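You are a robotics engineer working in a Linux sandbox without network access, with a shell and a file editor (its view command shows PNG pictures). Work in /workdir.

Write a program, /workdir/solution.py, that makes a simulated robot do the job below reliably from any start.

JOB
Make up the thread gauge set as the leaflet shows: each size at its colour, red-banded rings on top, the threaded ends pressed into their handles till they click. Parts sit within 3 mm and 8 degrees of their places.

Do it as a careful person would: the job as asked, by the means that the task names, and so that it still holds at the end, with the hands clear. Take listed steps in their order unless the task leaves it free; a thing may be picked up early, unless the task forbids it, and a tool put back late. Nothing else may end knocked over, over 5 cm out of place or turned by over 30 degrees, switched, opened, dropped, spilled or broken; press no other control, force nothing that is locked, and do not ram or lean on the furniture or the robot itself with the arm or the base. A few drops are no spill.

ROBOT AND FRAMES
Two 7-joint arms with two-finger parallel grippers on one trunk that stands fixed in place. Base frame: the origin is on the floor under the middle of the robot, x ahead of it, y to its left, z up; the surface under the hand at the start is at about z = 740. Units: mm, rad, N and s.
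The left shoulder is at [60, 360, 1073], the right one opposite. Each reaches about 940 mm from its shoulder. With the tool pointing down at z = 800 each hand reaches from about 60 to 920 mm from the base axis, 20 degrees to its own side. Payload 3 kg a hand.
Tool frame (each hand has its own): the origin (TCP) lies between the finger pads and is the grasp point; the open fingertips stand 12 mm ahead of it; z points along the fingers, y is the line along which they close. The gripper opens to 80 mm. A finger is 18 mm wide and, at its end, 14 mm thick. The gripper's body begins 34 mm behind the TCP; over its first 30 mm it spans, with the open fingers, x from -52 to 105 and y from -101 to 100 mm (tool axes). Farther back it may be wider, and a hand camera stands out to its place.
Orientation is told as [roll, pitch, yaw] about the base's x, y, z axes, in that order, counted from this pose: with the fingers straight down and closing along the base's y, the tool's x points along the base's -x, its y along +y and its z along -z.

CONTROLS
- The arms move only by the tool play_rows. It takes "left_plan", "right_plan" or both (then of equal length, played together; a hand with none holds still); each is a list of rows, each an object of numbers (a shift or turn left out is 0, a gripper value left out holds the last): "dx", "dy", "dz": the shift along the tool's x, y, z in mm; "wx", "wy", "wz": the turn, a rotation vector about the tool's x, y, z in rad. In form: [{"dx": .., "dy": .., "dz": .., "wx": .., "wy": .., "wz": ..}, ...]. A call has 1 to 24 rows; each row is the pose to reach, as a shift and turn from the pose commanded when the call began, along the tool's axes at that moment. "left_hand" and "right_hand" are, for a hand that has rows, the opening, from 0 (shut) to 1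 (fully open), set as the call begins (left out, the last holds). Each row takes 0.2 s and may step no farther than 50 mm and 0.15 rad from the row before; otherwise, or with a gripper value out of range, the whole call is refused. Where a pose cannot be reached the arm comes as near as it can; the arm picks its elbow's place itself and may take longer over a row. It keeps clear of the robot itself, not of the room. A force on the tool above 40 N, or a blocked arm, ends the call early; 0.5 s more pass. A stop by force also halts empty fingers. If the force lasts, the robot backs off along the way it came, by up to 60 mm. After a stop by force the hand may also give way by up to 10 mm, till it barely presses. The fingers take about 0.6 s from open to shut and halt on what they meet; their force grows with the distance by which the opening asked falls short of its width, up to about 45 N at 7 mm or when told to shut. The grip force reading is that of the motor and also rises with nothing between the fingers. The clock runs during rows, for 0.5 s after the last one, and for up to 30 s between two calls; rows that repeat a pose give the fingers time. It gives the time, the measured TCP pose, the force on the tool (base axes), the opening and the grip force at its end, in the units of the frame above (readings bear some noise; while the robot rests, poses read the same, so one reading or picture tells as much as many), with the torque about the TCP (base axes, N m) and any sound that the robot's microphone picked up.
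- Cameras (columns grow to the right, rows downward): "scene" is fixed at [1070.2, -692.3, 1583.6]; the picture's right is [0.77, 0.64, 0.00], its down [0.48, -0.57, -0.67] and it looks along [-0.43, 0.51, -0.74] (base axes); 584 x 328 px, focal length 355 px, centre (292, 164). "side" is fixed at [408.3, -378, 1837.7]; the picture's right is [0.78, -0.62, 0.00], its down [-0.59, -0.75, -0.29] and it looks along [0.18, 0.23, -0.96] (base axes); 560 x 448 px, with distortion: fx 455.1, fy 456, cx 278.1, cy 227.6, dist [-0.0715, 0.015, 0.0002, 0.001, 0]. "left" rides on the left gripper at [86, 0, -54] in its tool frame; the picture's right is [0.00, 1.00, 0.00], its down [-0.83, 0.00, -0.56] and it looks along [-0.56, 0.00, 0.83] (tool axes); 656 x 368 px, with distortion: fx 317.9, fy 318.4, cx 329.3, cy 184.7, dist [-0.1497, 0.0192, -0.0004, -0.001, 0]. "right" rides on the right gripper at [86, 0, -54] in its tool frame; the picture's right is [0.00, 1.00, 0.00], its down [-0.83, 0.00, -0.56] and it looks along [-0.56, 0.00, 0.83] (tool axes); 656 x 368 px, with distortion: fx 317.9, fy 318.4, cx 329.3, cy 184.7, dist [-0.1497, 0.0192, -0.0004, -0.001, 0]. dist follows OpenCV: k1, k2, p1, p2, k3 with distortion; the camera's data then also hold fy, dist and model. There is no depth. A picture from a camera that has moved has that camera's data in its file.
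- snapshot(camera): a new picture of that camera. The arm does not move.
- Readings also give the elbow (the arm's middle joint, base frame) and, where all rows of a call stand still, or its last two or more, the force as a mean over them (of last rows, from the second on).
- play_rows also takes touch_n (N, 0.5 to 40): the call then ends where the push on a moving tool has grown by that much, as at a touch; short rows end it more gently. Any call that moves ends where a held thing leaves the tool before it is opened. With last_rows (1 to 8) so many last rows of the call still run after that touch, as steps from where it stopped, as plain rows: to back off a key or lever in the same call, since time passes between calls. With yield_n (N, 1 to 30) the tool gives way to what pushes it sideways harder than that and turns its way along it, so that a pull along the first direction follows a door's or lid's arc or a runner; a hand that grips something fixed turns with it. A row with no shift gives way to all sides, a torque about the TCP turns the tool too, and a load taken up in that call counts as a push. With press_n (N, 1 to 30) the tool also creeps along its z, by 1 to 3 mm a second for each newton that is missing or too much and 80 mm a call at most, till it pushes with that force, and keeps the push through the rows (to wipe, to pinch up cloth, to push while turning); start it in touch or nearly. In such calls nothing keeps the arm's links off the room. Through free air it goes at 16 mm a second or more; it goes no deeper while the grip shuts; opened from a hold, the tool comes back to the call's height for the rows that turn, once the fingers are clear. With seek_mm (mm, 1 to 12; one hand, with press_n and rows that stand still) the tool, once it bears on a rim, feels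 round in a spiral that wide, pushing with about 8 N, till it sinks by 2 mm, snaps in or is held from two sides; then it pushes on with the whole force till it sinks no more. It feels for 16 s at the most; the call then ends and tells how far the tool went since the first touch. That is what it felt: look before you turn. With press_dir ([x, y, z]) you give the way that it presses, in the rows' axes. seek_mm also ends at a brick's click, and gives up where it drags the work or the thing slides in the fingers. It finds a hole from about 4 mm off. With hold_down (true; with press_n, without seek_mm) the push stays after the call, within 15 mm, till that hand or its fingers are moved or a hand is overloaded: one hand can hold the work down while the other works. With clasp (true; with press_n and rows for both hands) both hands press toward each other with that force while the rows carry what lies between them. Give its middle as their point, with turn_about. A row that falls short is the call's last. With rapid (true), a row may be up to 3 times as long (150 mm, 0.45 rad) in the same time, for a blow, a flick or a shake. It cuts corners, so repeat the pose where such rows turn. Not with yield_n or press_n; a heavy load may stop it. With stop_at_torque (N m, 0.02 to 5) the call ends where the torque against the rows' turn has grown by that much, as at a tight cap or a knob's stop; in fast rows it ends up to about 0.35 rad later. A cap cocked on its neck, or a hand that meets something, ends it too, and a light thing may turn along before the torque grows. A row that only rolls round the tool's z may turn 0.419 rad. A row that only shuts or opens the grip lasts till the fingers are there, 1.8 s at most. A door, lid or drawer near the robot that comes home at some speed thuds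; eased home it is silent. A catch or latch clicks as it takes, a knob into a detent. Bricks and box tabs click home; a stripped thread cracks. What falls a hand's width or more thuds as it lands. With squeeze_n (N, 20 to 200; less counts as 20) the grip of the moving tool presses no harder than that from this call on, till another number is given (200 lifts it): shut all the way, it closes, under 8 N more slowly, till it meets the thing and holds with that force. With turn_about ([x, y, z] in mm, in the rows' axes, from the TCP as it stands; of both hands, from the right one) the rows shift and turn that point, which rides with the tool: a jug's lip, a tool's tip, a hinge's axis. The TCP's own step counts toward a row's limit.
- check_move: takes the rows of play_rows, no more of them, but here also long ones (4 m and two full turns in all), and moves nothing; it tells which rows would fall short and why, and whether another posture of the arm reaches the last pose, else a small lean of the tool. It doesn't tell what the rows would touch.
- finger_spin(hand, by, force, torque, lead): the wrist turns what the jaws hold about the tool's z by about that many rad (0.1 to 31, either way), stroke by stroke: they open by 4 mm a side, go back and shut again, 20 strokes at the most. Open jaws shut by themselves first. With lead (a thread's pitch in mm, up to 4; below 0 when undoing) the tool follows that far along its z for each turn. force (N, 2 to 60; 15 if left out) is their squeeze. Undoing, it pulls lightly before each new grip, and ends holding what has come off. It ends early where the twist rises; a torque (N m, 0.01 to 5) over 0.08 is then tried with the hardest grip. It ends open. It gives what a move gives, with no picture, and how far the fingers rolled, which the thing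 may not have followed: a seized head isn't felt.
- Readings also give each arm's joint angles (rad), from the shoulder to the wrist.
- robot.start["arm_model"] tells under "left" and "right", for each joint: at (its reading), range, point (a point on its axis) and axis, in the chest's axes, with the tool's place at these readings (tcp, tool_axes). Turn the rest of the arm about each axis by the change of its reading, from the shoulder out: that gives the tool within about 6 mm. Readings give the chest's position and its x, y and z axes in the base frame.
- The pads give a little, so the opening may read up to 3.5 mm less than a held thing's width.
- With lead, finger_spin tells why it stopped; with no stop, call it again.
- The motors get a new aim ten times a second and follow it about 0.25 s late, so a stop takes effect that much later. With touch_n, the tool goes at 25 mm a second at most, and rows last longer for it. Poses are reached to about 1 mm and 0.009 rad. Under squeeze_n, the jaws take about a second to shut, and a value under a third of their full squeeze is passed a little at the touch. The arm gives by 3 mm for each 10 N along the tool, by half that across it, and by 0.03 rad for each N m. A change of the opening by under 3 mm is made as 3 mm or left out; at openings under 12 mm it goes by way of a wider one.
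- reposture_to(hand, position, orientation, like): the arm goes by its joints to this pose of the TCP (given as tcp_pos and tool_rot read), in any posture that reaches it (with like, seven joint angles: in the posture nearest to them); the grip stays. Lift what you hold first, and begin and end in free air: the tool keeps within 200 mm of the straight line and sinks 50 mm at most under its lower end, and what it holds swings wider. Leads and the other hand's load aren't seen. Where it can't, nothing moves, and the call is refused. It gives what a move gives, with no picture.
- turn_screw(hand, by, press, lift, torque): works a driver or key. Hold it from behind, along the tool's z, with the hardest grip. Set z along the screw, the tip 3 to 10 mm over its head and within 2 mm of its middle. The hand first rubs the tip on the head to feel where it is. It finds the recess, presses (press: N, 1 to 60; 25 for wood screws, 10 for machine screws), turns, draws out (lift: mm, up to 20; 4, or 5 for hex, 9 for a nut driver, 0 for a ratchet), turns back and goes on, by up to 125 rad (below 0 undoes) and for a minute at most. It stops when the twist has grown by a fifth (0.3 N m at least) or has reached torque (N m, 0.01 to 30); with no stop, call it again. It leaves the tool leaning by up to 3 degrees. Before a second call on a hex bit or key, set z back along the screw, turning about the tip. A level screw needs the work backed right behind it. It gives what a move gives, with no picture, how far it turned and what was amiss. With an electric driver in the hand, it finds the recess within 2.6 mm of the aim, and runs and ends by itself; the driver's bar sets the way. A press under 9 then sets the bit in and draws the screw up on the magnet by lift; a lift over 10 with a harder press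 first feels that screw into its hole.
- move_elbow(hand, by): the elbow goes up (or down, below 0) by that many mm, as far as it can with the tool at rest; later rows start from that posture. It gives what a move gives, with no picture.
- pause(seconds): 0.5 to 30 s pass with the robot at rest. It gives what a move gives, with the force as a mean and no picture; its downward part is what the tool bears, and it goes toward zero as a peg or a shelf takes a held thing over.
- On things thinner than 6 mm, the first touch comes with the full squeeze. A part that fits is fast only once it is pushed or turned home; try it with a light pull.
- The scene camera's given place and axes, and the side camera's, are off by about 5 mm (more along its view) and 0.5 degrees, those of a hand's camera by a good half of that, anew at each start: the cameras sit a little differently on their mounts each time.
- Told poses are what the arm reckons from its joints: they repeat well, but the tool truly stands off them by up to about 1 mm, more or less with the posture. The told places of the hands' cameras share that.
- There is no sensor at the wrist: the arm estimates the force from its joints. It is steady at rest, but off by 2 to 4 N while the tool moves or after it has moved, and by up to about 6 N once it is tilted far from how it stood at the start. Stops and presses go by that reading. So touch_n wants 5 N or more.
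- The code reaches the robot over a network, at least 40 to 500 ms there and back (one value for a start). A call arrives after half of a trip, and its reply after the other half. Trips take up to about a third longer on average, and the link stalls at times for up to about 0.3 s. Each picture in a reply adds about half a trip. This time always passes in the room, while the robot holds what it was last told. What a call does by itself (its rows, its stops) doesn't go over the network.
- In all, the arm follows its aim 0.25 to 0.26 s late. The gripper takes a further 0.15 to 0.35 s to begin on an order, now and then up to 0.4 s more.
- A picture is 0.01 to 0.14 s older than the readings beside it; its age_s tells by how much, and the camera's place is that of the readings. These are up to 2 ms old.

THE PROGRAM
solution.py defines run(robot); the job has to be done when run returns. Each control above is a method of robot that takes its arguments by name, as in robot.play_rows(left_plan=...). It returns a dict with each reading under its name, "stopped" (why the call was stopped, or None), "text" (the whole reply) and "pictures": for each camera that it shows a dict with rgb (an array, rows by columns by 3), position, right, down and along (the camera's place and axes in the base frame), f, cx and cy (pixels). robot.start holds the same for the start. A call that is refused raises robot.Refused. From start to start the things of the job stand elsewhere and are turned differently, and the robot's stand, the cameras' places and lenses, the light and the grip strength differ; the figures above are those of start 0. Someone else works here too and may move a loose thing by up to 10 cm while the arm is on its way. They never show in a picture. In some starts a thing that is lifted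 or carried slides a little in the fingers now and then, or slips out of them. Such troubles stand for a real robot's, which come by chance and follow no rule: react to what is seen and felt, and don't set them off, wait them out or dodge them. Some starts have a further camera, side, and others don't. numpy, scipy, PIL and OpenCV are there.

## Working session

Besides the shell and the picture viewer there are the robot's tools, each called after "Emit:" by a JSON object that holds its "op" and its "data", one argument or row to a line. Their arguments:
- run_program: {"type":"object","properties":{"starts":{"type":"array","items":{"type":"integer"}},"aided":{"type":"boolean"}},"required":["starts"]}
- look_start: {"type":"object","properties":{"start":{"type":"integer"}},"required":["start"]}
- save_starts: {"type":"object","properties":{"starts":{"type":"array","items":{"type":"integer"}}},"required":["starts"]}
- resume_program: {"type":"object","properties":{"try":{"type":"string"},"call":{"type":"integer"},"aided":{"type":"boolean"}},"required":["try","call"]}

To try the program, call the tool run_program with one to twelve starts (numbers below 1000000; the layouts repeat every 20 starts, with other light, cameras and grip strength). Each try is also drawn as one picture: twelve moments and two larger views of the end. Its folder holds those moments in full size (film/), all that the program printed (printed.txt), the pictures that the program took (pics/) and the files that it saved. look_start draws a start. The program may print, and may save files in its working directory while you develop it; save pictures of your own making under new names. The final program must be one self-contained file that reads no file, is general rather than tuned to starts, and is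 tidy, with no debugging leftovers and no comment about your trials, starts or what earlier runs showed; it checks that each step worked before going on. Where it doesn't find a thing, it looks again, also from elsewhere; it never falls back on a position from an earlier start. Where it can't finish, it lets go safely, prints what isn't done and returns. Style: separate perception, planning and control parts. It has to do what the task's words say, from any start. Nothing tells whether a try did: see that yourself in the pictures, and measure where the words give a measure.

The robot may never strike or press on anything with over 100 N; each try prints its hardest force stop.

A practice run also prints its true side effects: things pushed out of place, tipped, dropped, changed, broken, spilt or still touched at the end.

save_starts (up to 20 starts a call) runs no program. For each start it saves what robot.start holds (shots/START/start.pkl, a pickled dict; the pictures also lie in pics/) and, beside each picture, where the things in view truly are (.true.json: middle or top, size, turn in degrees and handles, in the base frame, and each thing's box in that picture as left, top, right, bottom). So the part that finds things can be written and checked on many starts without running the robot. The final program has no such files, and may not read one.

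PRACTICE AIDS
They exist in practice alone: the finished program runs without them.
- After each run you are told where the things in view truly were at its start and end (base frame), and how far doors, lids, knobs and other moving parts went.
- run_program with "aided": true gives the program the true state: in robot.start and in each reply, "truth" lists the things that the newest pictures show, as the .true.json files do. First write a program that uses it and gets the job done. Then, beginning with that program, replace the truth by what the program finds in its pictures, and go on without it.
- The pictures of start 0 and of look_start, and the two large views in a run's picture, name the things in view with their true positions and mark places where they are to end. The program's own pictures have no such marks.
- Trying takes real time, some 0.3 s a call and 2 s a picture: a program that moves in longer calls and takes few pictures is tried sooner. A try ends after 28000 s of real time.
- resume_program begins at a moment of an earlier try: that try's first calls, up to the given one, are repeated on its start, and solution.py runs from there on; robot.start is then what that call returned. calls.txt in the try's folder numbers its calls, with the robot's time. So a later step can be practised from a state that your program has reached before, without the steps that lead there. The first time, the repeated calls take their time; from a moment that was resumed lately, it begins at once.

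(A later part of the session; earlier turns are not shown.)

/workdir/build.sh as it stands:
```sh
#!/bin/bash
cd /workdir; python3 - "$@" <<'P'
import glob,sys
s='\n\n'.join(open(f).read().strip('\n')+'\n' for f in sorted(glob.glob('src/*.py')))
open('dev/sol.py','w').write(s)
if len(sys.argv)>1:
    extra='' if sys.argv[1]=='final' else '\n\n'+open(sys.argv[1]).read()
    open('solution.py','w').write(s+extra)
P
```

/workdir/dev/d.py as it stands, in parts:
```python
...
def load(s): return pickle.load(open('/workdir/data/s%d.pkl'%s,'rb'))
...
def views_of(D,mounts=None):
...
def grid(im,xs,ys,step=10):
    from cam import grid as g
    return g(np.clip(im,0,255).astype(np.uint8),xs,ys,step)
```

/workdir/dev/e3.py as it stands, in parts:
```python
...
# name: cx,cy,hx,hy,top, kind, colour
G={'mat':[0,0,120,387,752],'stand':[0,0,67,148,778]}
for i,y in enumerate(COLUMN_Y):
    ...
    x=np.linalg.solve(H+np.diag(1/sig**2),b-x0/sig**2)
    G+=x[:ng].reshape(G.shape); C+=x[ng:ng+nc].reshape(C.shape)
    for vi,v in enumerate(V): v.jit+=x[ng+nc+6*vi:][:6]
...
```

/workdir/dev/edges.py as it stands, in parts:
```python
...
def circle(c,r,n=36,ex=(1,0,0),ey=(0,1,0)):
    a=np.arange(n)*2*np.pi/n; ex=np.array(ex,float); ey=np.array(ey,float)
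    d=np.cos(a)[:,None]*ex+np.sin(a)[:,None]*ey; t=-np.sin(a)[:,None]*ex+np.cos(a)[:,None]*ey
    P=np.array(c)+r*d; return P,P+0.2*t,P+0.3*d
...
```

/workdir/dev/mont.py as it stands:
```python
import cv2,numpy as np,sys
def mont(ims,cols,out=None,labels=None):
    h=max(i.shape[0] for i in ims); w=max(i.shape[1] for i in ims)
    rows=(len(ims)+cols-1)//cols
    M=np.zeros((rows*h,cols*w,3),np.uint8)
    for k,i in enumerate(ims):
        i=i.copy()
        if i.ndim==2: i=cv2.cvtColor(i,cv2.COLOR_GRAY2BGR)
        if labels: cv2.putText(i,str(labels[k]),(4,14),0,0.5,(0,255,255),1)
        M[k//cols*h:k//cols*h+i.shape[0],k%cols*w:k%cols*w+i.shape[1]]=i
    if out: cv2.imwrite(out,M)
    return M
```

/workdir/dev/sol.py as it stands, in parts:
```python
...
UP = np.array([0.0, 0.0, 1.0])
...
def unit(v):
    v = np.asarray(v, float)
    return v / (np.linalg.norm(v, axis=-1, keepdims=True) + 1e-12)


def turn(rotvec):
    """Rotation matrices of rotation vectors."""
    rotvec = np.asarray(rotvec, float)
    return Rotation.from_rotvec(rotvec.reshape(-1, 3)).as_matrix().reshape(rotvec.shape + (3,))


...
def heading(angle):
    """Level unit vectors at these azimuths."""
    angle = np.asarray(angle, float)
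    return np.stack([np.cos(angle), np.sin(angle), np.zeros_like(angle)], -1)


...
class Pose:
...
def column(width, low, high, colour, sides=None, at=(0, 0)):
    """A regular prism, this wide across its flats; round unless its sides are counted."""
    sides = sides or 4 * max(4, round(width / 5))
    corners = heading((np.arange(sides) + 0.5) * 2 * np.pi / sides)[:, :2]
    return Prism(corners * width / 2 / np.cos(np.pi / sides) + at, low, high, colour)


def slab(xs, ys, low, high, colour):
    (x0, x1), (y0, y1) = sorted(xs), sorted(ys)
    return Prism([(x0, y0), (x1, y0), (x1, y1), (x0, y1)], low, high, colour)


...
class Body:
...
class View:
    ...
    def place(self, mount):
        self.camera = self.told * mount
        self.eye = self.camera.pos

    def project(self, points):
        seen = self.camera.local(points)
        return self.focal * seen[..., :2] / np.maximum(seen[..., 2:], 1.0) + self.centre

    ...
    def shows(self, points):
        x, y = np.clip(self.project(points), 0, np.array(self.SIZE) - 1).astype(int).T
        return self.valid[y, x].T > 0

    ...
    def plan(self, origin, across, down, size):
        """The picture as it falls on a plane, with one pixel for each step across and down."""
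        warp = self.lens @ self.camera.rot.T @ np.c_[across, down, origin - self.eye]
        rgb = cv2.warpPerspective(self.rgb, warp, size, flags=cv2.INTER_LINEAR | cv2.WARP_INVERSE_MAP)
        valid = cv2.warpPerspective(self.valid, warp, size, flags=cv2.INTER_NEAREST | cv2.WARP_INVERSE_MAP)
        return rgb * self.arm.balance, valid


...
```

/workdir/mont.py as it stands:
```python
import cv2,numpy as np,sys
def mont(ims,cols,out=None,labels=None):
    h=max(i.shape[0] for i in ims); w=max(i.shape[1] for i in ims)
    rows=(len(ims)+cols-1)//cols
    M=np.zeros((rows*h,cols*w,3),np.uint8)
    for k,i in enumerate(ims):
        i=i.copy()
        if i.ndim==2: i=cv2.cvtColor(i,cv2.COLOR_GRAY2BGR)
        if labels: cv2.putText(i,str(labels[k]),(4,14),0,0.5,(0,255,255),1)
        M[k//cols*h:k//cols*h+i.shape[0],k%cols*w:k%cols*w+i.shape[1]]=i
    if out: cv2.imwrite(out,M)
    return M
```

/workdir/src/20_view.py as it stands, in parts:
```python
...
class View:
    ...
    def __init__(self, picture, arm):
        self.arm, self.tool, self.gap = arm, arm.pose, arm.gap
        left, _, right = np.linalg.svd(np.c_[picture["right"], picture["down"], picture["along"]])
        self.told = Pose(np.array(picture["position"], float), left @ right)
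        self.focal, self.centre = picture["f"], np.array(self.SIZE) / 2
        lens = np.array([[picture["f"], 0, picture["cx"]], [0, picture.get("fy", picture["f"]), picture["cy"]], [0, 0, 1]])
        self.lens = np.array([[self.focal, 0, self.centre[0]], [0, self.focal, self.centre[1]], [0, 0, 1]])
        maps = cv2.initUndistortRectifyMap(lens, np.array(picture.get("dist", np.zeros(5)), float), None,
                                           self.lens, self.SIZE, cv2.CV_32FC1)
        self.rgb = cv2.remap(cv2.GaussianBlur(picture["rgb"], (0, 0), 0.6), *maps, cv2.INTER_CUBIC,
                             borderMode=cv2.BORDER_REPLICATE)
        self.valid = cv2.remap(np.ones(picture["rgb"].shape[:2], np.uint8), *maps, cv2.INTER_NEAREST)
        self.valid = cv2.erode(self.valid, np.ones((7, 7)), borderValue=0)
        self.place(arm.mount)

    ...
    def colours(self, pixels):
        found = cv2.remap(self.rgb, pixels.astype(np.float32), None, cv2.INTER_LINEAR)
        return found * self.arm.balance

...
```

View /workdir/v/a.png

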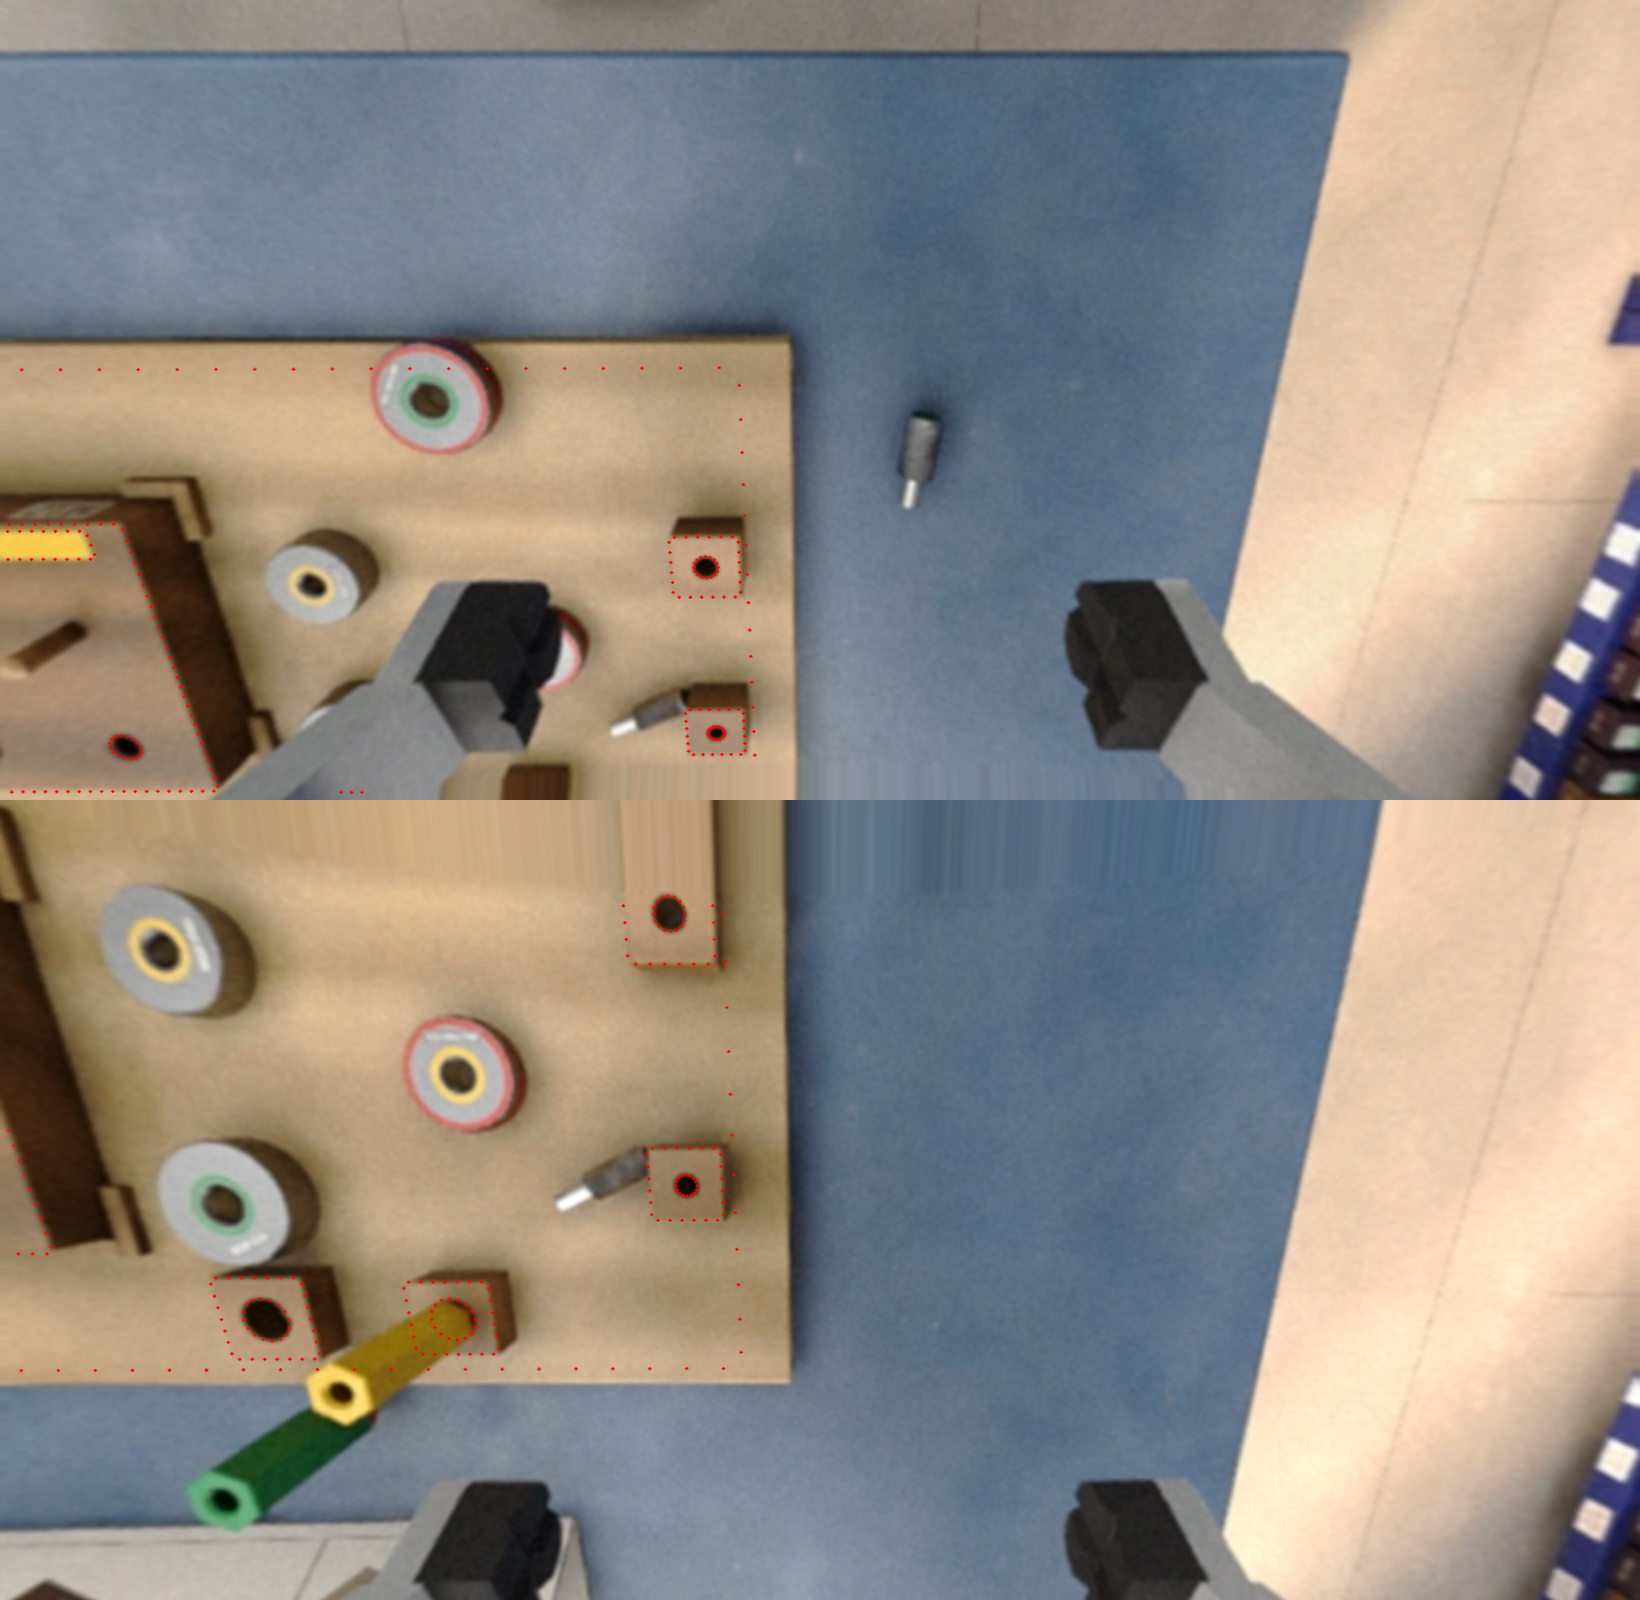

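```bash
cd /workdir; sed -i "s/'mat':\[0,0,120,387,752\]/'mat':[0,0,130,400,752]/; s/G+=x\[:ng\].reshape(G.shape);/G+=x[:ng].reshape(G.shape); hh=[k[:2] in('ho','hh','eh') for k in K]; G[hh,2:4]=G[hh,2:4].mean(1,keepdims=True);/" dev/e3.py; python3 dev/e3.py | tail -30; grep -h "TRUTH.*handle" runs/006_start11/printed.txt | tail -3
```

```text
12 0.20409336127340794
13 0.20234651304781437
mat [  0.18  -0.04 129.58 399.42 752.6 ]
stand [  0.46  -0.07  66.54 145.8  778.  ]
patch0 [-57.06 113.39   6.13  18.18 778.  ]
hole0 [ 42.08 112.58   6.4    6.4  778.  ]
patch1 [-57.16  50.17   6.    18.08 778.  ]
hole1 [ 41.96  49.58   8.66   8.66 778.  ]
patch2 [-57.19 -21.04   6.16  18.17 778.  ]
hole2 [ 41.83 -21.28  10.74  10.74 778.  ]
patch3 [-58.23 -99.31   7.15  18.14 778.  ]
hole3 [ 41.7  -99.06  12.56  12.56 778.  ]
hb0 [ 94.56 274.34  14.44  15.6  769.63]
hh0 [ 94.92 275.03   8.21   8.21 769.  ]
eb0 [ 44.77 364.73  12.73  12.77 769.04]
eh0 [ 45.08 364.98   3.79   3.79 769.  ]
hb1 [ 94.77 204.76  16.23  16.63 769.21]
hh1 [ 95.02 204.9    8.38   8.38 769.  ]
eb1 [-39.92 364.78  14.13  13.92 768.83]
eh1 [-40.   365.04   4.93   4.93 769.  ]
hb2 [  94.73 -275.07   18.27   18.47  769.23]
hh2 [  95.02 -275.03   10.42   10.42  769.  ]
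eb2 [  44.87 -364.91   15.03   14.99  769.11]
eh2 [  45.05 -365.      5.99    5.99  769.  ]
hb3 [  94.72 -205.17   20.28   20.34  769.11]
hh3 [  94.96 -205.05   12.55   12.55  769.  ]
eb3 [ -40.15 -364.94   16.25   16.16  768.95]
eh3 [ -40.02 -364.99    7.21    7.21  769.  ]
[0.48 0.55 0.37 1.09 0.88 1.03]
[ 0.39 -0.29  0.65 -2.69 -0.29 -0.22  0.13 -0.47 -0.92] [1.12 1.66 2.23 2.75 3.17 2.51 1.   0.44 0.29]
   TRUTH green plug gauge handle ([503.0, 65.0, 813.0], 150.0, 0)
   TRUTH green plug gauge handle ([504.0, 65.0, 801.0], 152.0, 2)
   TRUTH green plug gauge handle ([503.0, 65.0, 800.0], 152.0, 0)
```

```bash
cd /workdir; cat >> dev/d.py <<'E'
NUM={'twelve':0,'sixteen':1,'twenty':2,'twenty-four':3,'yellow':0,'green':1,'blue':2,'purple':3}
def kind_of(name):
    if name.split()[0] not in NUM: return None
    return ('handle' if 'handle' in name else 'end' if name.endswith('end') else 'no-go ring' if 'no-go' in name else 'go ring'),NUM[name.split()[0]]
E
cat > dev/e4.py <<'E'
import sys; sys.path.insert(0,'dev')
from d import *
C=pickle.load(open('v/C.pkl','rb')); acc={}
r=0.15
for s in sorted({k[0] for k in C}):
    D=load(s); V=views_of(D)
    for v in V:
        c=C[s,int(v.side=='right')]; v.place(Pose(c[:3],turn(c[3:6]))); v.lens[:2,2]+=c[7:9]; v.centre=v.centre+c[7:9]
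        for n,t in D['truth'].items():
            k=kind_of(n); p=np.array(t['centre'])
            if k is None or np.linalg.norm(p-v.eye)>300 or not v.shows(p[None])[0] or v.project(p)[1]>290: continue
            ray=unit(p-v.eye)
            if 'ring' in k[0]:
                if t['tilt']>1: continue
                p[2]=t['foot_top_z'][1]; a=heading(np.radians(t['yaw'])); b=np.cross(UP,a)
            elif k[0]=='end':
                if abs(t['tilt']-90)>2: continue
                a=heading(np.radians(t['yaw']+90)); b=unit(np.cross(a,ray))
                if abs(a@ray)>.2 or np.linalg.norm(p-v.eye)>270: continue
            else: continue
            h=(32,32) if 'ring' in k[0] else (32,16)
            im,ok=v.plan(p-h[0]*a-h[1]*b,a*r,b*r,(int(2*h[0]/r),int(2*h[1]/r)))
            if ok.all(): acc.setdefault(k,[]).append(im.astype(np.float32))
def sharp(L):
    ref=np.median(L,0)
    for it in range(2):
        out=[]
        for im in L:
            f=lambda x:np.hypot(cv2.Sobel(x,-1,1,0),cv2.Sobel(x,-1,0,1)).sum(2)
            m=cv2.matchTemplate(f(im),f(ref.astype(np.float32))[12:-12,12:-12],cv2.TM_CCOEFF); y,x=np.unravel_index(m.argmax(),m.shape)
            out.append(np.roll(im,(12-y,12-x),(0,1)))
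        ref=np.mean(out,0)
    return ref
rows=[]
for kind in('go ring','no-go ring','end'):
    row=[]
    for i in range(4):
        im=sharp(acc[kind,i]); print(kind,i,len(acc[kind,i])); row.append(grid(im,-32+r*np.arange(im.shape[1]),-(im.shape[0]//2)*r+r*np.arange(im.shape[0]),5))
        if 'ring' in kind:
            yy,xx=np.indices(im.shape[:2]); rr=np.hypot(xx-32/r,yy-32/r)*r; pr=np.array([np.median(im[abs(rr-q)<.1],0) for q in np.arange(2,31,.2)]); g=np.linalg.norm(np.gradient(pr,axis=0),axis=1)
            print('   ',[(round(2+.2*j,1),int(g[j])) for j in range(1,len(g)-1) if g[j]>g[j-1] and g[j]>=g[j+1] and g[j]>2])
    rows.append(np.hstack(row))
cv2.imwrite('v/a.png',np.vstack(rows))
E
python3 dev/e4.py
```

```text
go ring 0 18
    [(6.0, 19), (9.2, 8), (18.6, 7)]
go ring 1 31
    [(7.2, 14), (9.0, 2), (10.8, 4), (11.4, 3), (22.0, 7)]
go ring 2 13
    [(8.8, 15), (12.6, 4), (26.4, 9), (30.4, 2)]
go ring 3 35
    [(9.4, 6), (10.6, 13), (14.0, 3), (28.6, 7), (29.2, 6), (29.8, 4), (30.4, 2)]
no-go ring 0 39
    [(6.2, 21), (9.2, 8), (16.0, 10), (18.6, 6), (19.4, 3), (20.0, 4), (20.4, 2)]
no-go ring 1 22
    [(6.8, 11), (7.2, 14), (7.8, 13), (11.0, 6), (19.4, 7), (22.2, 5), (23.6, 2)]
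no-go ring 2 35
    [(9.2, 14), (12.6, 6), (23.6, 9), (26.0, 4), (26.4, 4)]
no-go ring 3 25
    [(10.6, 15), (14.2, 5), (26.2, 8), (28.8, 5)]
end 0 18
end 1 15
end 2 15
end 3 12
```

View /workdir/v/a.png

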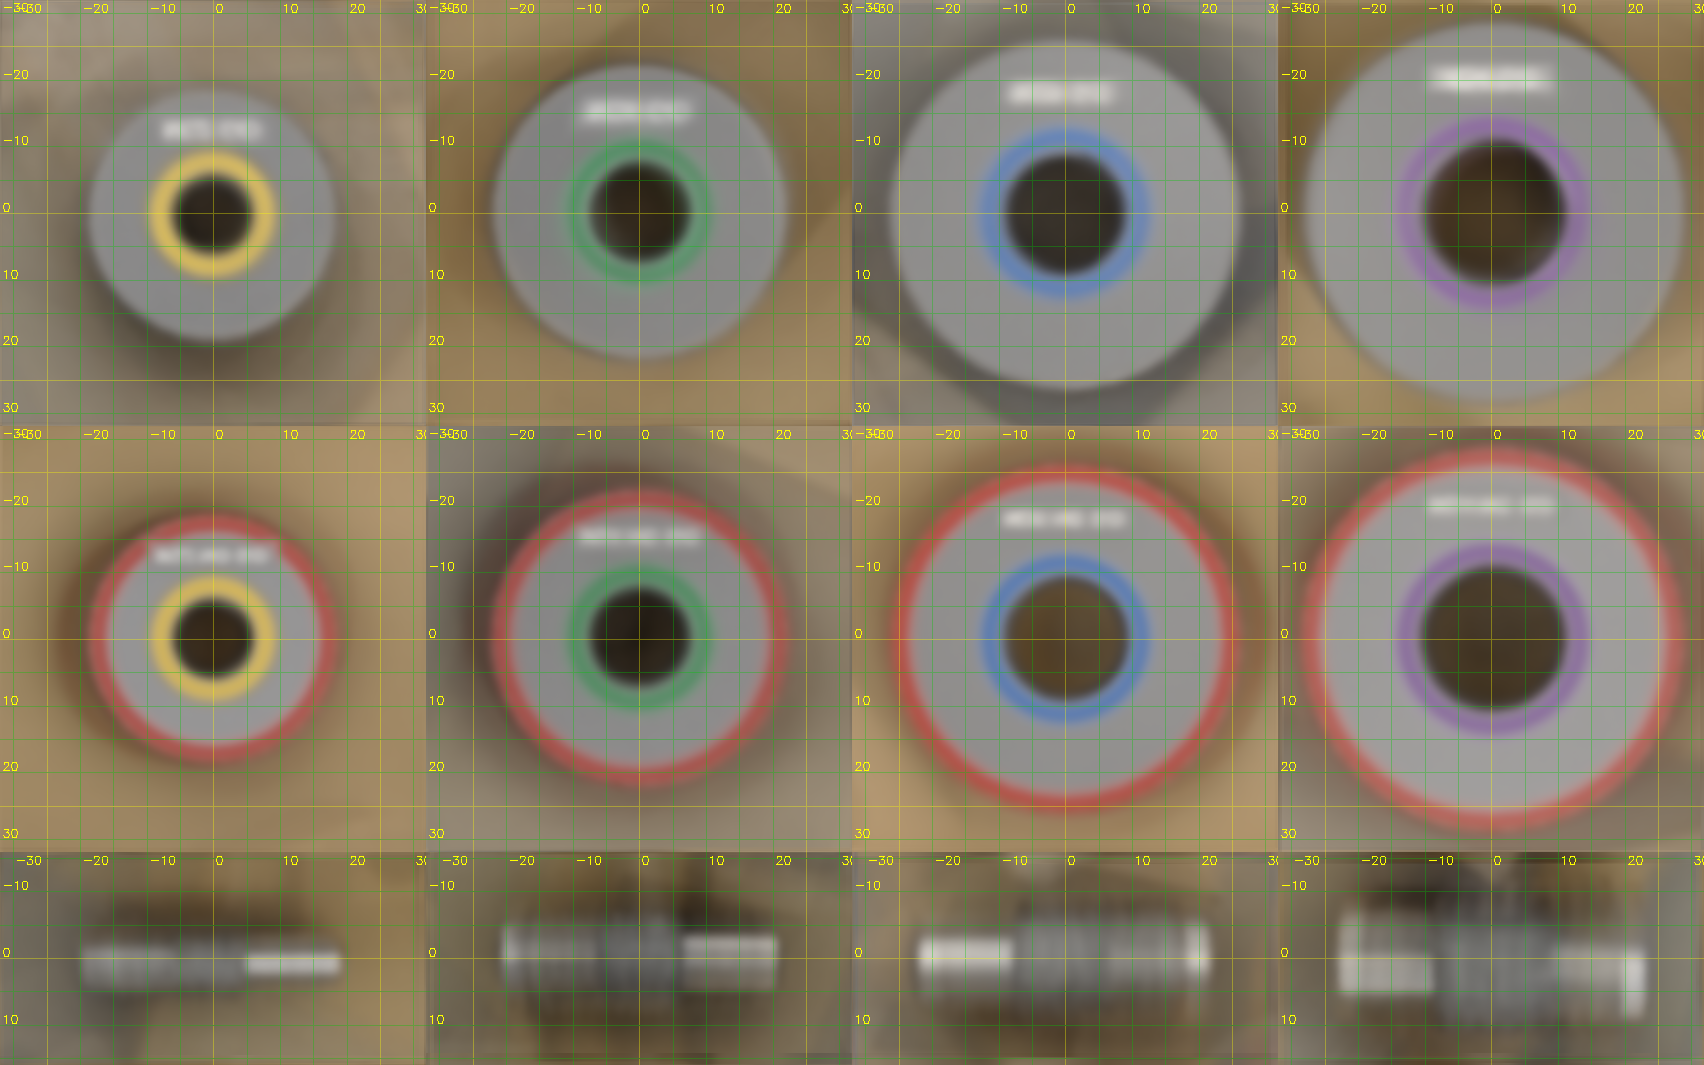

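```bash
cd /workdir; cat > dev/e5.py <<'E'
import sys; sys.path.insert(0,'dev')
from d import *
C=pickle.load(open('v/C.pkl','rb')); M=pickle.load(open('v/mounts0.pkl','rb')); acc={}
r=0.125
for s in range(20):
    D=load(s); V=views_of(D,{k:Pose(*M[s][k][:2]) for k in M[s]})
    for v in V:
        if (s,0) in C:
            c=C[s,int(v.side=='right')]; v.place(Pose(c[:3],turn(c[3:6]))); v.lens[:2,2]+=c[7:9]; v.centre=v.centre+c[7:9]
        for n,t in D['truth'].items():
            k=kind_of(n); p=np.array(t['centre'])
            if k is None or v.tag!=n or abs(t['tilt']-90)>2: continue
            ray=unit(p-v.eye)
            if k[0]=='end':
                if (s,0) not in C: continue
                a=heading(np.radians(t['yaw']+90)); b=unit(np.cross(a,ray))
                if abs(a@ray)>.12: continue
                h=(26,16)
            elif k[0]=='handle':
                a=heading(np.radians({(3,1):110,(5,3):100,(11,2):88}.get((s,k[1]),0))); b=unit(np.cross(a,ray)); h=(52,22)
                if s not in(3,5,11): continue
            im,ok=v.plan(p-h[0]*a-h[1]*b,a*r,b*r,(int(2*h[0]/r),int(2*h[1]/r)))
            acc.setdefault(k,[]).append(grid(im*1.2,-h[0]+r*np.arange(im.shape[1]),-h[1]+r*np.arange(im.shape[0]),5))
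A=mont([acc['end',i][j] for j in range(3) for i in range(4)],4); B=mont([x for k in acc if k[0]=='handle' for x in acc[k]],2)
cv2.imwrite('v/a.png',np.vstack([A,B]))
E
python3 dev/e5.py
```

```text
(no output)
```

View /workdir/v/a.png

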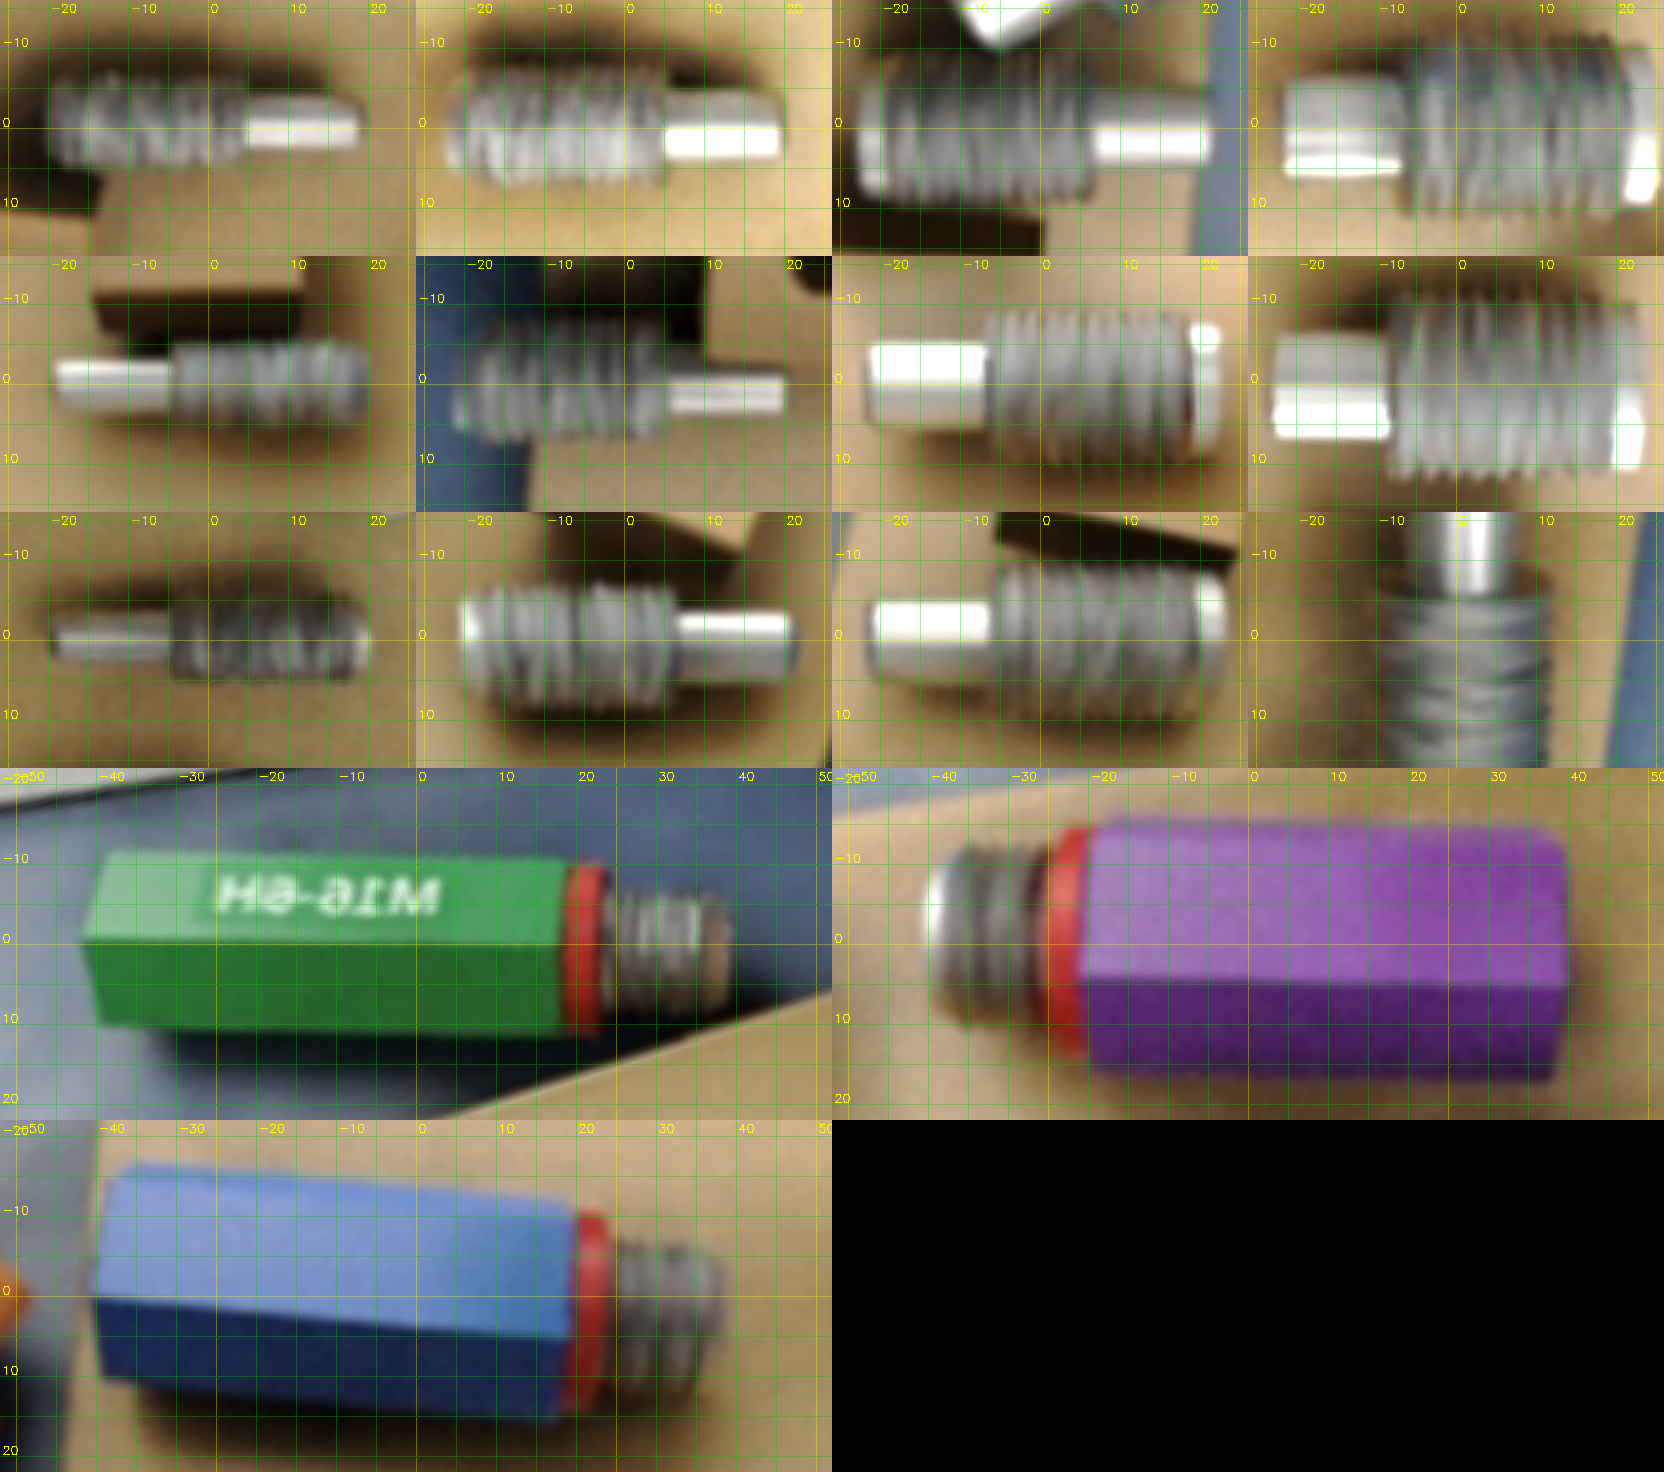

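```bash
cd /workdir; cat > src/14_models.py <<'E'
# ======================================================================================
# What the things look like
# ======================================================================================

YELLOW, GREEN, BLUE, PURPLE, RED, DARK, STEEL, WHITE, ORANGE, WOOD, BENCH, DULL, ANY = range(13)
SIZES = (12, 16, 20, 24)
KINDS = ("go ring", "no-go ring", "handle", "end")

TABLE_Z, MAT_Z, BLOCK_Z, STAND_Z = 740.0, 752.0, 769.0, 778.0
MAT_HALF = np.array([130.0, 400.0])
COLUMN_Y = (113.2, 50.0, -21.1, -99.2)
PATCH_X, PEG_X, HOLE_X = -57.8, -18.0, 42.0
HOLE_DEPTH, SHANK_LENGTH = 15.0, 14.0
HANDLE_BLOCKS = ((95, 275), (95, 205), (95, -275), (95, -205))
END_BLOCKS = ((45, 365), (-40, 365), (45, -365), (-40, -365))


def peg_height(index):
    return 22.0 + 3 * index


def face(width, z, colour, layer, **options):
    """A mark on a top face; later layers cover earlier ones."""
    return column(width, z, z + 0.02 * layer, colour, **options)


def stand_pieces():
    pieces = [slab((-66.5, 66.5), (-146, 146), MAT_Z, STAND_Z, DULL)]
    for i, (size, y) in enumerate(zip(SIZES, COLUMN_Y)):
        pieces += [slab((PATCH_X - 6, PATCH_X + 6), (y - 18, y + 18), STAND_Z, STAND_Z + 0.02, i),
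                   face(size + 1.2, STAND_Z, DARK, 1, at=(HOLE_X, y)),
                   column(0.8 * size, STAND_Z, STAND_Z + peg_height(i), DULL, at=(PEG_X, y))]
    return pieces


def mat_pieces():
    pieces = [slab(MAT_HALF[0] * np.array([-1, 1]), MAT_HALF[1] * np.array([-1, 1]), TABLE_Z, MAT_Z, DULL)]
    for size, handle_at, end_at in zip(SIZES, HANDLE_BLOCKS, END_BLOCKS):
        for at, hole, width in ((handle_at, size + 0.8, size + 16.6), (end_at, 0.56 * size + 0.9, 0.56 * size + 18.9)):
            pieces += [column(width, MAT_Z, BLOCK_Z, DULL, 4, at), face(hole, BLOCK_Z, DARK, 1, at=at)]
    for x in (-1, 1):
        for y in (-1, 1):
            pieces += [slab((67 * x, 73 * x), (127 * y, 153 * y), MAT_Z, MAT_Z + 10, DULL),
                       slab((48 * x, 73 * x), (147 * y, 153 * y), MAT_Z, MAT_Z + 10, DULL)]
    return pieces


class Part:
    """One of the sixteen parts. Its frame has the origin in its middle and z upward as it is to sit."""

    def __init__(self, kind, index):
        self.kind, self.index, self.size = kind, index, SIZES[index]
        self.name = f"M{self.size} {kind}"
        self.pose = None
        if kind == "handle":
            self.width, self.length = self.size + 5.0, 75.0
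        elif kind == "end":
            self.width, self.length = float(self.size), 33 + self.size / 2
        else:
            self.width = (37.0, 44.0, 52.3, 57.3)[index]
            self.length = 14.0 + 2 * index if kind == "go ring" else 11.0 + index
        self.is_ring = kind.endswith("ring")
        self.pieces = self.shape()

    def shape(self):
        top, size, shank = self.length / 2, self.size, 0.56 * self.size
        if self.kind == "handle":
            return [column(size - 1, -top, 15 - top, STEEL), column(self.width, 15 - top, 19 - top, RED),
                    column(self.width, 19 - top, top, self.index, 6), face(shank + 1, top, DARK, 1)]
        if self.kind == "end":
            return [column(shank, -top, SHANK_LENGTH - top, STEEL), column(0.94 * size, SHANK_LENGTH - top, top - 2, STEEL),
                    column(0.86 * size, top - 2, top, STEEL), face(0.72 * size, top, self.index, 1)]
        faces = [(self.width, STEEL)] if self.kind == "go ring" else [(self.width, RED), (self.width - 5.2, STEEL)]
        faces += [(0.84 * size + 8.3, self.index), (max(0.84 * size + 1.1, 12.2), DARK)]
        return [column(self.width, -top, top, DULL)] + [face(w, top, c, n + 1) for n, (w, c) in enumerate(faces)]

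    def body(self, pose=None):
        return Body(self.pieces, pose or self.pose)
E
sed -i 's/self.focal, self.centre = picture\["f"\], np.array(self.SIZE) \/ 2/self.focal, self.centre = picture["f"], np.array(self.SIZE) \/ 2/; s/lens = np.array(\[\[picture\["f"\], 0, picture\["cx"\]\], \[0, picture.get("fy", picture\["f"\]), picture\["cy"\]\], \[0, 0, 1\]\])/lens = np.array([[picture["f"], 0, picture["cx"] - 0.5], [0, picture.get("fy", picture["f"]), picture["cy"] - 0.5], [0, 0, 1]])/' src/20_view.py; ./build.sh
cat > dev/e6.py <<'E'
import sys; sys.path.insert(0,'dev')
from d import *
C=pickle.load(open('v/C.pkl','rb')); S={}
rng=np.random.default_rng(0)
def add(k,v,P):
    u=v.project(P); ok=v.shows(P)&(u[:,1]<300)
    if ok.any(): S.setdefault(k,[]).append(v.colours(u[ok][None])[0])
for s in sorted({k[0] for k in C}):
    D=load(s); V=views_of(D); o=D['origin']*[1,1,0]
    for v in V:
        c=C[s,int(v.side=='right')]; v.place(Pose(c[:3],turn(c[3:6]))); v.centre=v.centre+c[7:9]+.5
        if v.tag=='over': continue
        g=lambda n,lo,hi:o+rng.uniform(lo,hi,(n,3))
        add('mat',v,g(6,[-90,-130,752],[-78,130,752])); add('mat',v,g(6,[75,-80,752],[125,80,752])); add('stand',v,g(6,[10,-130,778],[25,130,778]))
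        add('table',v,g(10,[-240,-400,740],[-200,400,740])); add('table',v,g(10,[-100,480,740],[200,540,740]));add('table',v,g(10,[135,330,740],[200,400,740]))
        for i in range(4): add('patch%d'%i,v,g(3,[-60,COLUMN_Y[i]-10,778],[-56,COLUMN_Y[i]+10,778]))
        for n,t in D['truth'].items():
            k=kind_of(n); p=np.array(t['centre'])
            if k is None or np.linalg.norm(p-v.eye)>330: continue
            pt=Part(*k); d=heading(rng.uniform(0,7,4)); top=p+UP*pt.length/2
            if pt.is_ring and t['tilt']<1:
                add('ann%d'%k[1],v,top+d*(0.42*pt.size+2.8)); add('face',v,top+d*(0.42*pt.size+6.2))
                if k[0][0]=='n': add('red',v,top+d*(pt.width/2-1.3))
            if k[0]=='handle' and t['tilt']<1:
                add('top%d'%k[1],v,top+d*(pt.width/2-2.5)); add('side%d'%k[1],v,p+UP*rng.uniform(0,20,(4,1))+d*2)
            if k[0]=='end' and t['tilt']>80: add('endT' if p[2]-pt.size/2<745 else 'endM',v,p+d*3)
S={k:np.concatenate(v) for k,v in S.items()}; pickle.dump(S,open('v/S.pkl','wb'))
def chroma(c):
    l=np.log(c+10); return np.c_[(l[:,0]-l[:,1])*.7071,(l[:,0]+l[:,1]-2*l[:,2])*.4082]
ims=[];lab=[]
for k in sorted(S):
    im=np.full((300,300,3),40,np.uint8)
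    for q in np.arange(-1,1.1,.25): x=int(150+q*140); cv2.line(im,(x,0),(x,300),(70,70,70) if q else (130,130,130)); cv2.line(im,(0,x),(300,x),(70,70,70) if q else (130,130,130))
    c=S[k][rng.permutation(len(S[k]))[:1500]]
    for ch,col in zip(chroma(c),c): cv2.circle(im,(int(150+ch[0]*140),int(150-ch[1]*140)),1,tuple(map(int,np.clip(col[::-1]*1.3+20,0,255))),-1)
    ims.append(im); lab.append(k); ch=chroma(c); print(k,'hue',np.percentile(np.degrees(np.arctan2(ch[:,1],ch[:,0])),[10,50,90]).round(),'sat',np.percentile(np.hypot(*ch.T),[3,15,50,85,97]))
mont(ims,6,'v/a.png',lab)
E
python3 dev/e6.py
```

```text
ann0 hue [76. 80. 82.] sat [0.32 0.4  0.54 0.7  0.85]
ann1 hue [163. 170. 175.] sat [0.14 0.19 0.28 0.38 0.48]
ann2 hue [-121. -116. -109.] sat [0.21 0.27 0.35 0.44 0.55]
ann3 hue [-56. -49. -45.] sat [0.09 0.14 0.21 0.3  0.35]
endM hue [50. 67. 89.] sat [0.01 0.02 0.03 0.08 0.18]
endT hue [ 44.  75. 116.] sat [0.   0.01 0.02 0.04 0.04]
face hue [-108.   39.  114.] sat [0.   0.01 0.02 0.06 0.17]
mat hue [64. 68. 74.] sat [0.21 0.25 0.3  0.4  0.49]
patch0 hue [82. 83. 84.] sat [0.75 0.93 1.1  1.25 1.39]
patch1 hue [170. 176. 179.] sat [0.34 0.41 0.5  0.61 0.67]
patch2 hue [-127. -121. -113.] sat [0.39 0.44 0.55 0.74 0.85]
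patch3 hue [-55. -50. -44.] sat [0.25 0.28 0.34 0.4  0.47]
red hue [34. 36. 40.] sat [0.29 0.38 0.51 0.67 0.79]
side0 hue [80. 83. 85.] sat [0.66 1.08 1.33 1.59 1.75]
side1 hue [132. 150. 172.] sat [0.31 0.47 0.55 0.64 0.71]
side2 hue [-122. -113. -104.] sat [0.39 0.47 0.57 0.68 0.78]
side3 hue [-47. -43. -36.] sat [0.3  0.36 0.53 0.6  0.63]
stand hue [58. 65. 70.] sat [0.19 0.24 0.34 0.49 0.62]
table hue [-125. -120.   65.] sat [0.05 0.16 0.24 0.32 0.94]
top0 hue [80. 83. 85.] sat [0.5  0.65 1.04 1.22 1.41]
top1 hue [-78. 171. 177.] sat [0.2  0.27 0.41 0.56 0.6 ]
top2 hue [-123. -115. -108.] sat [0.28 0.31 0.43 0.6  0.69]
top3 hue [-54. -47. -44.] sat [0.19 0.24 0.4  0.48 0.51]
```

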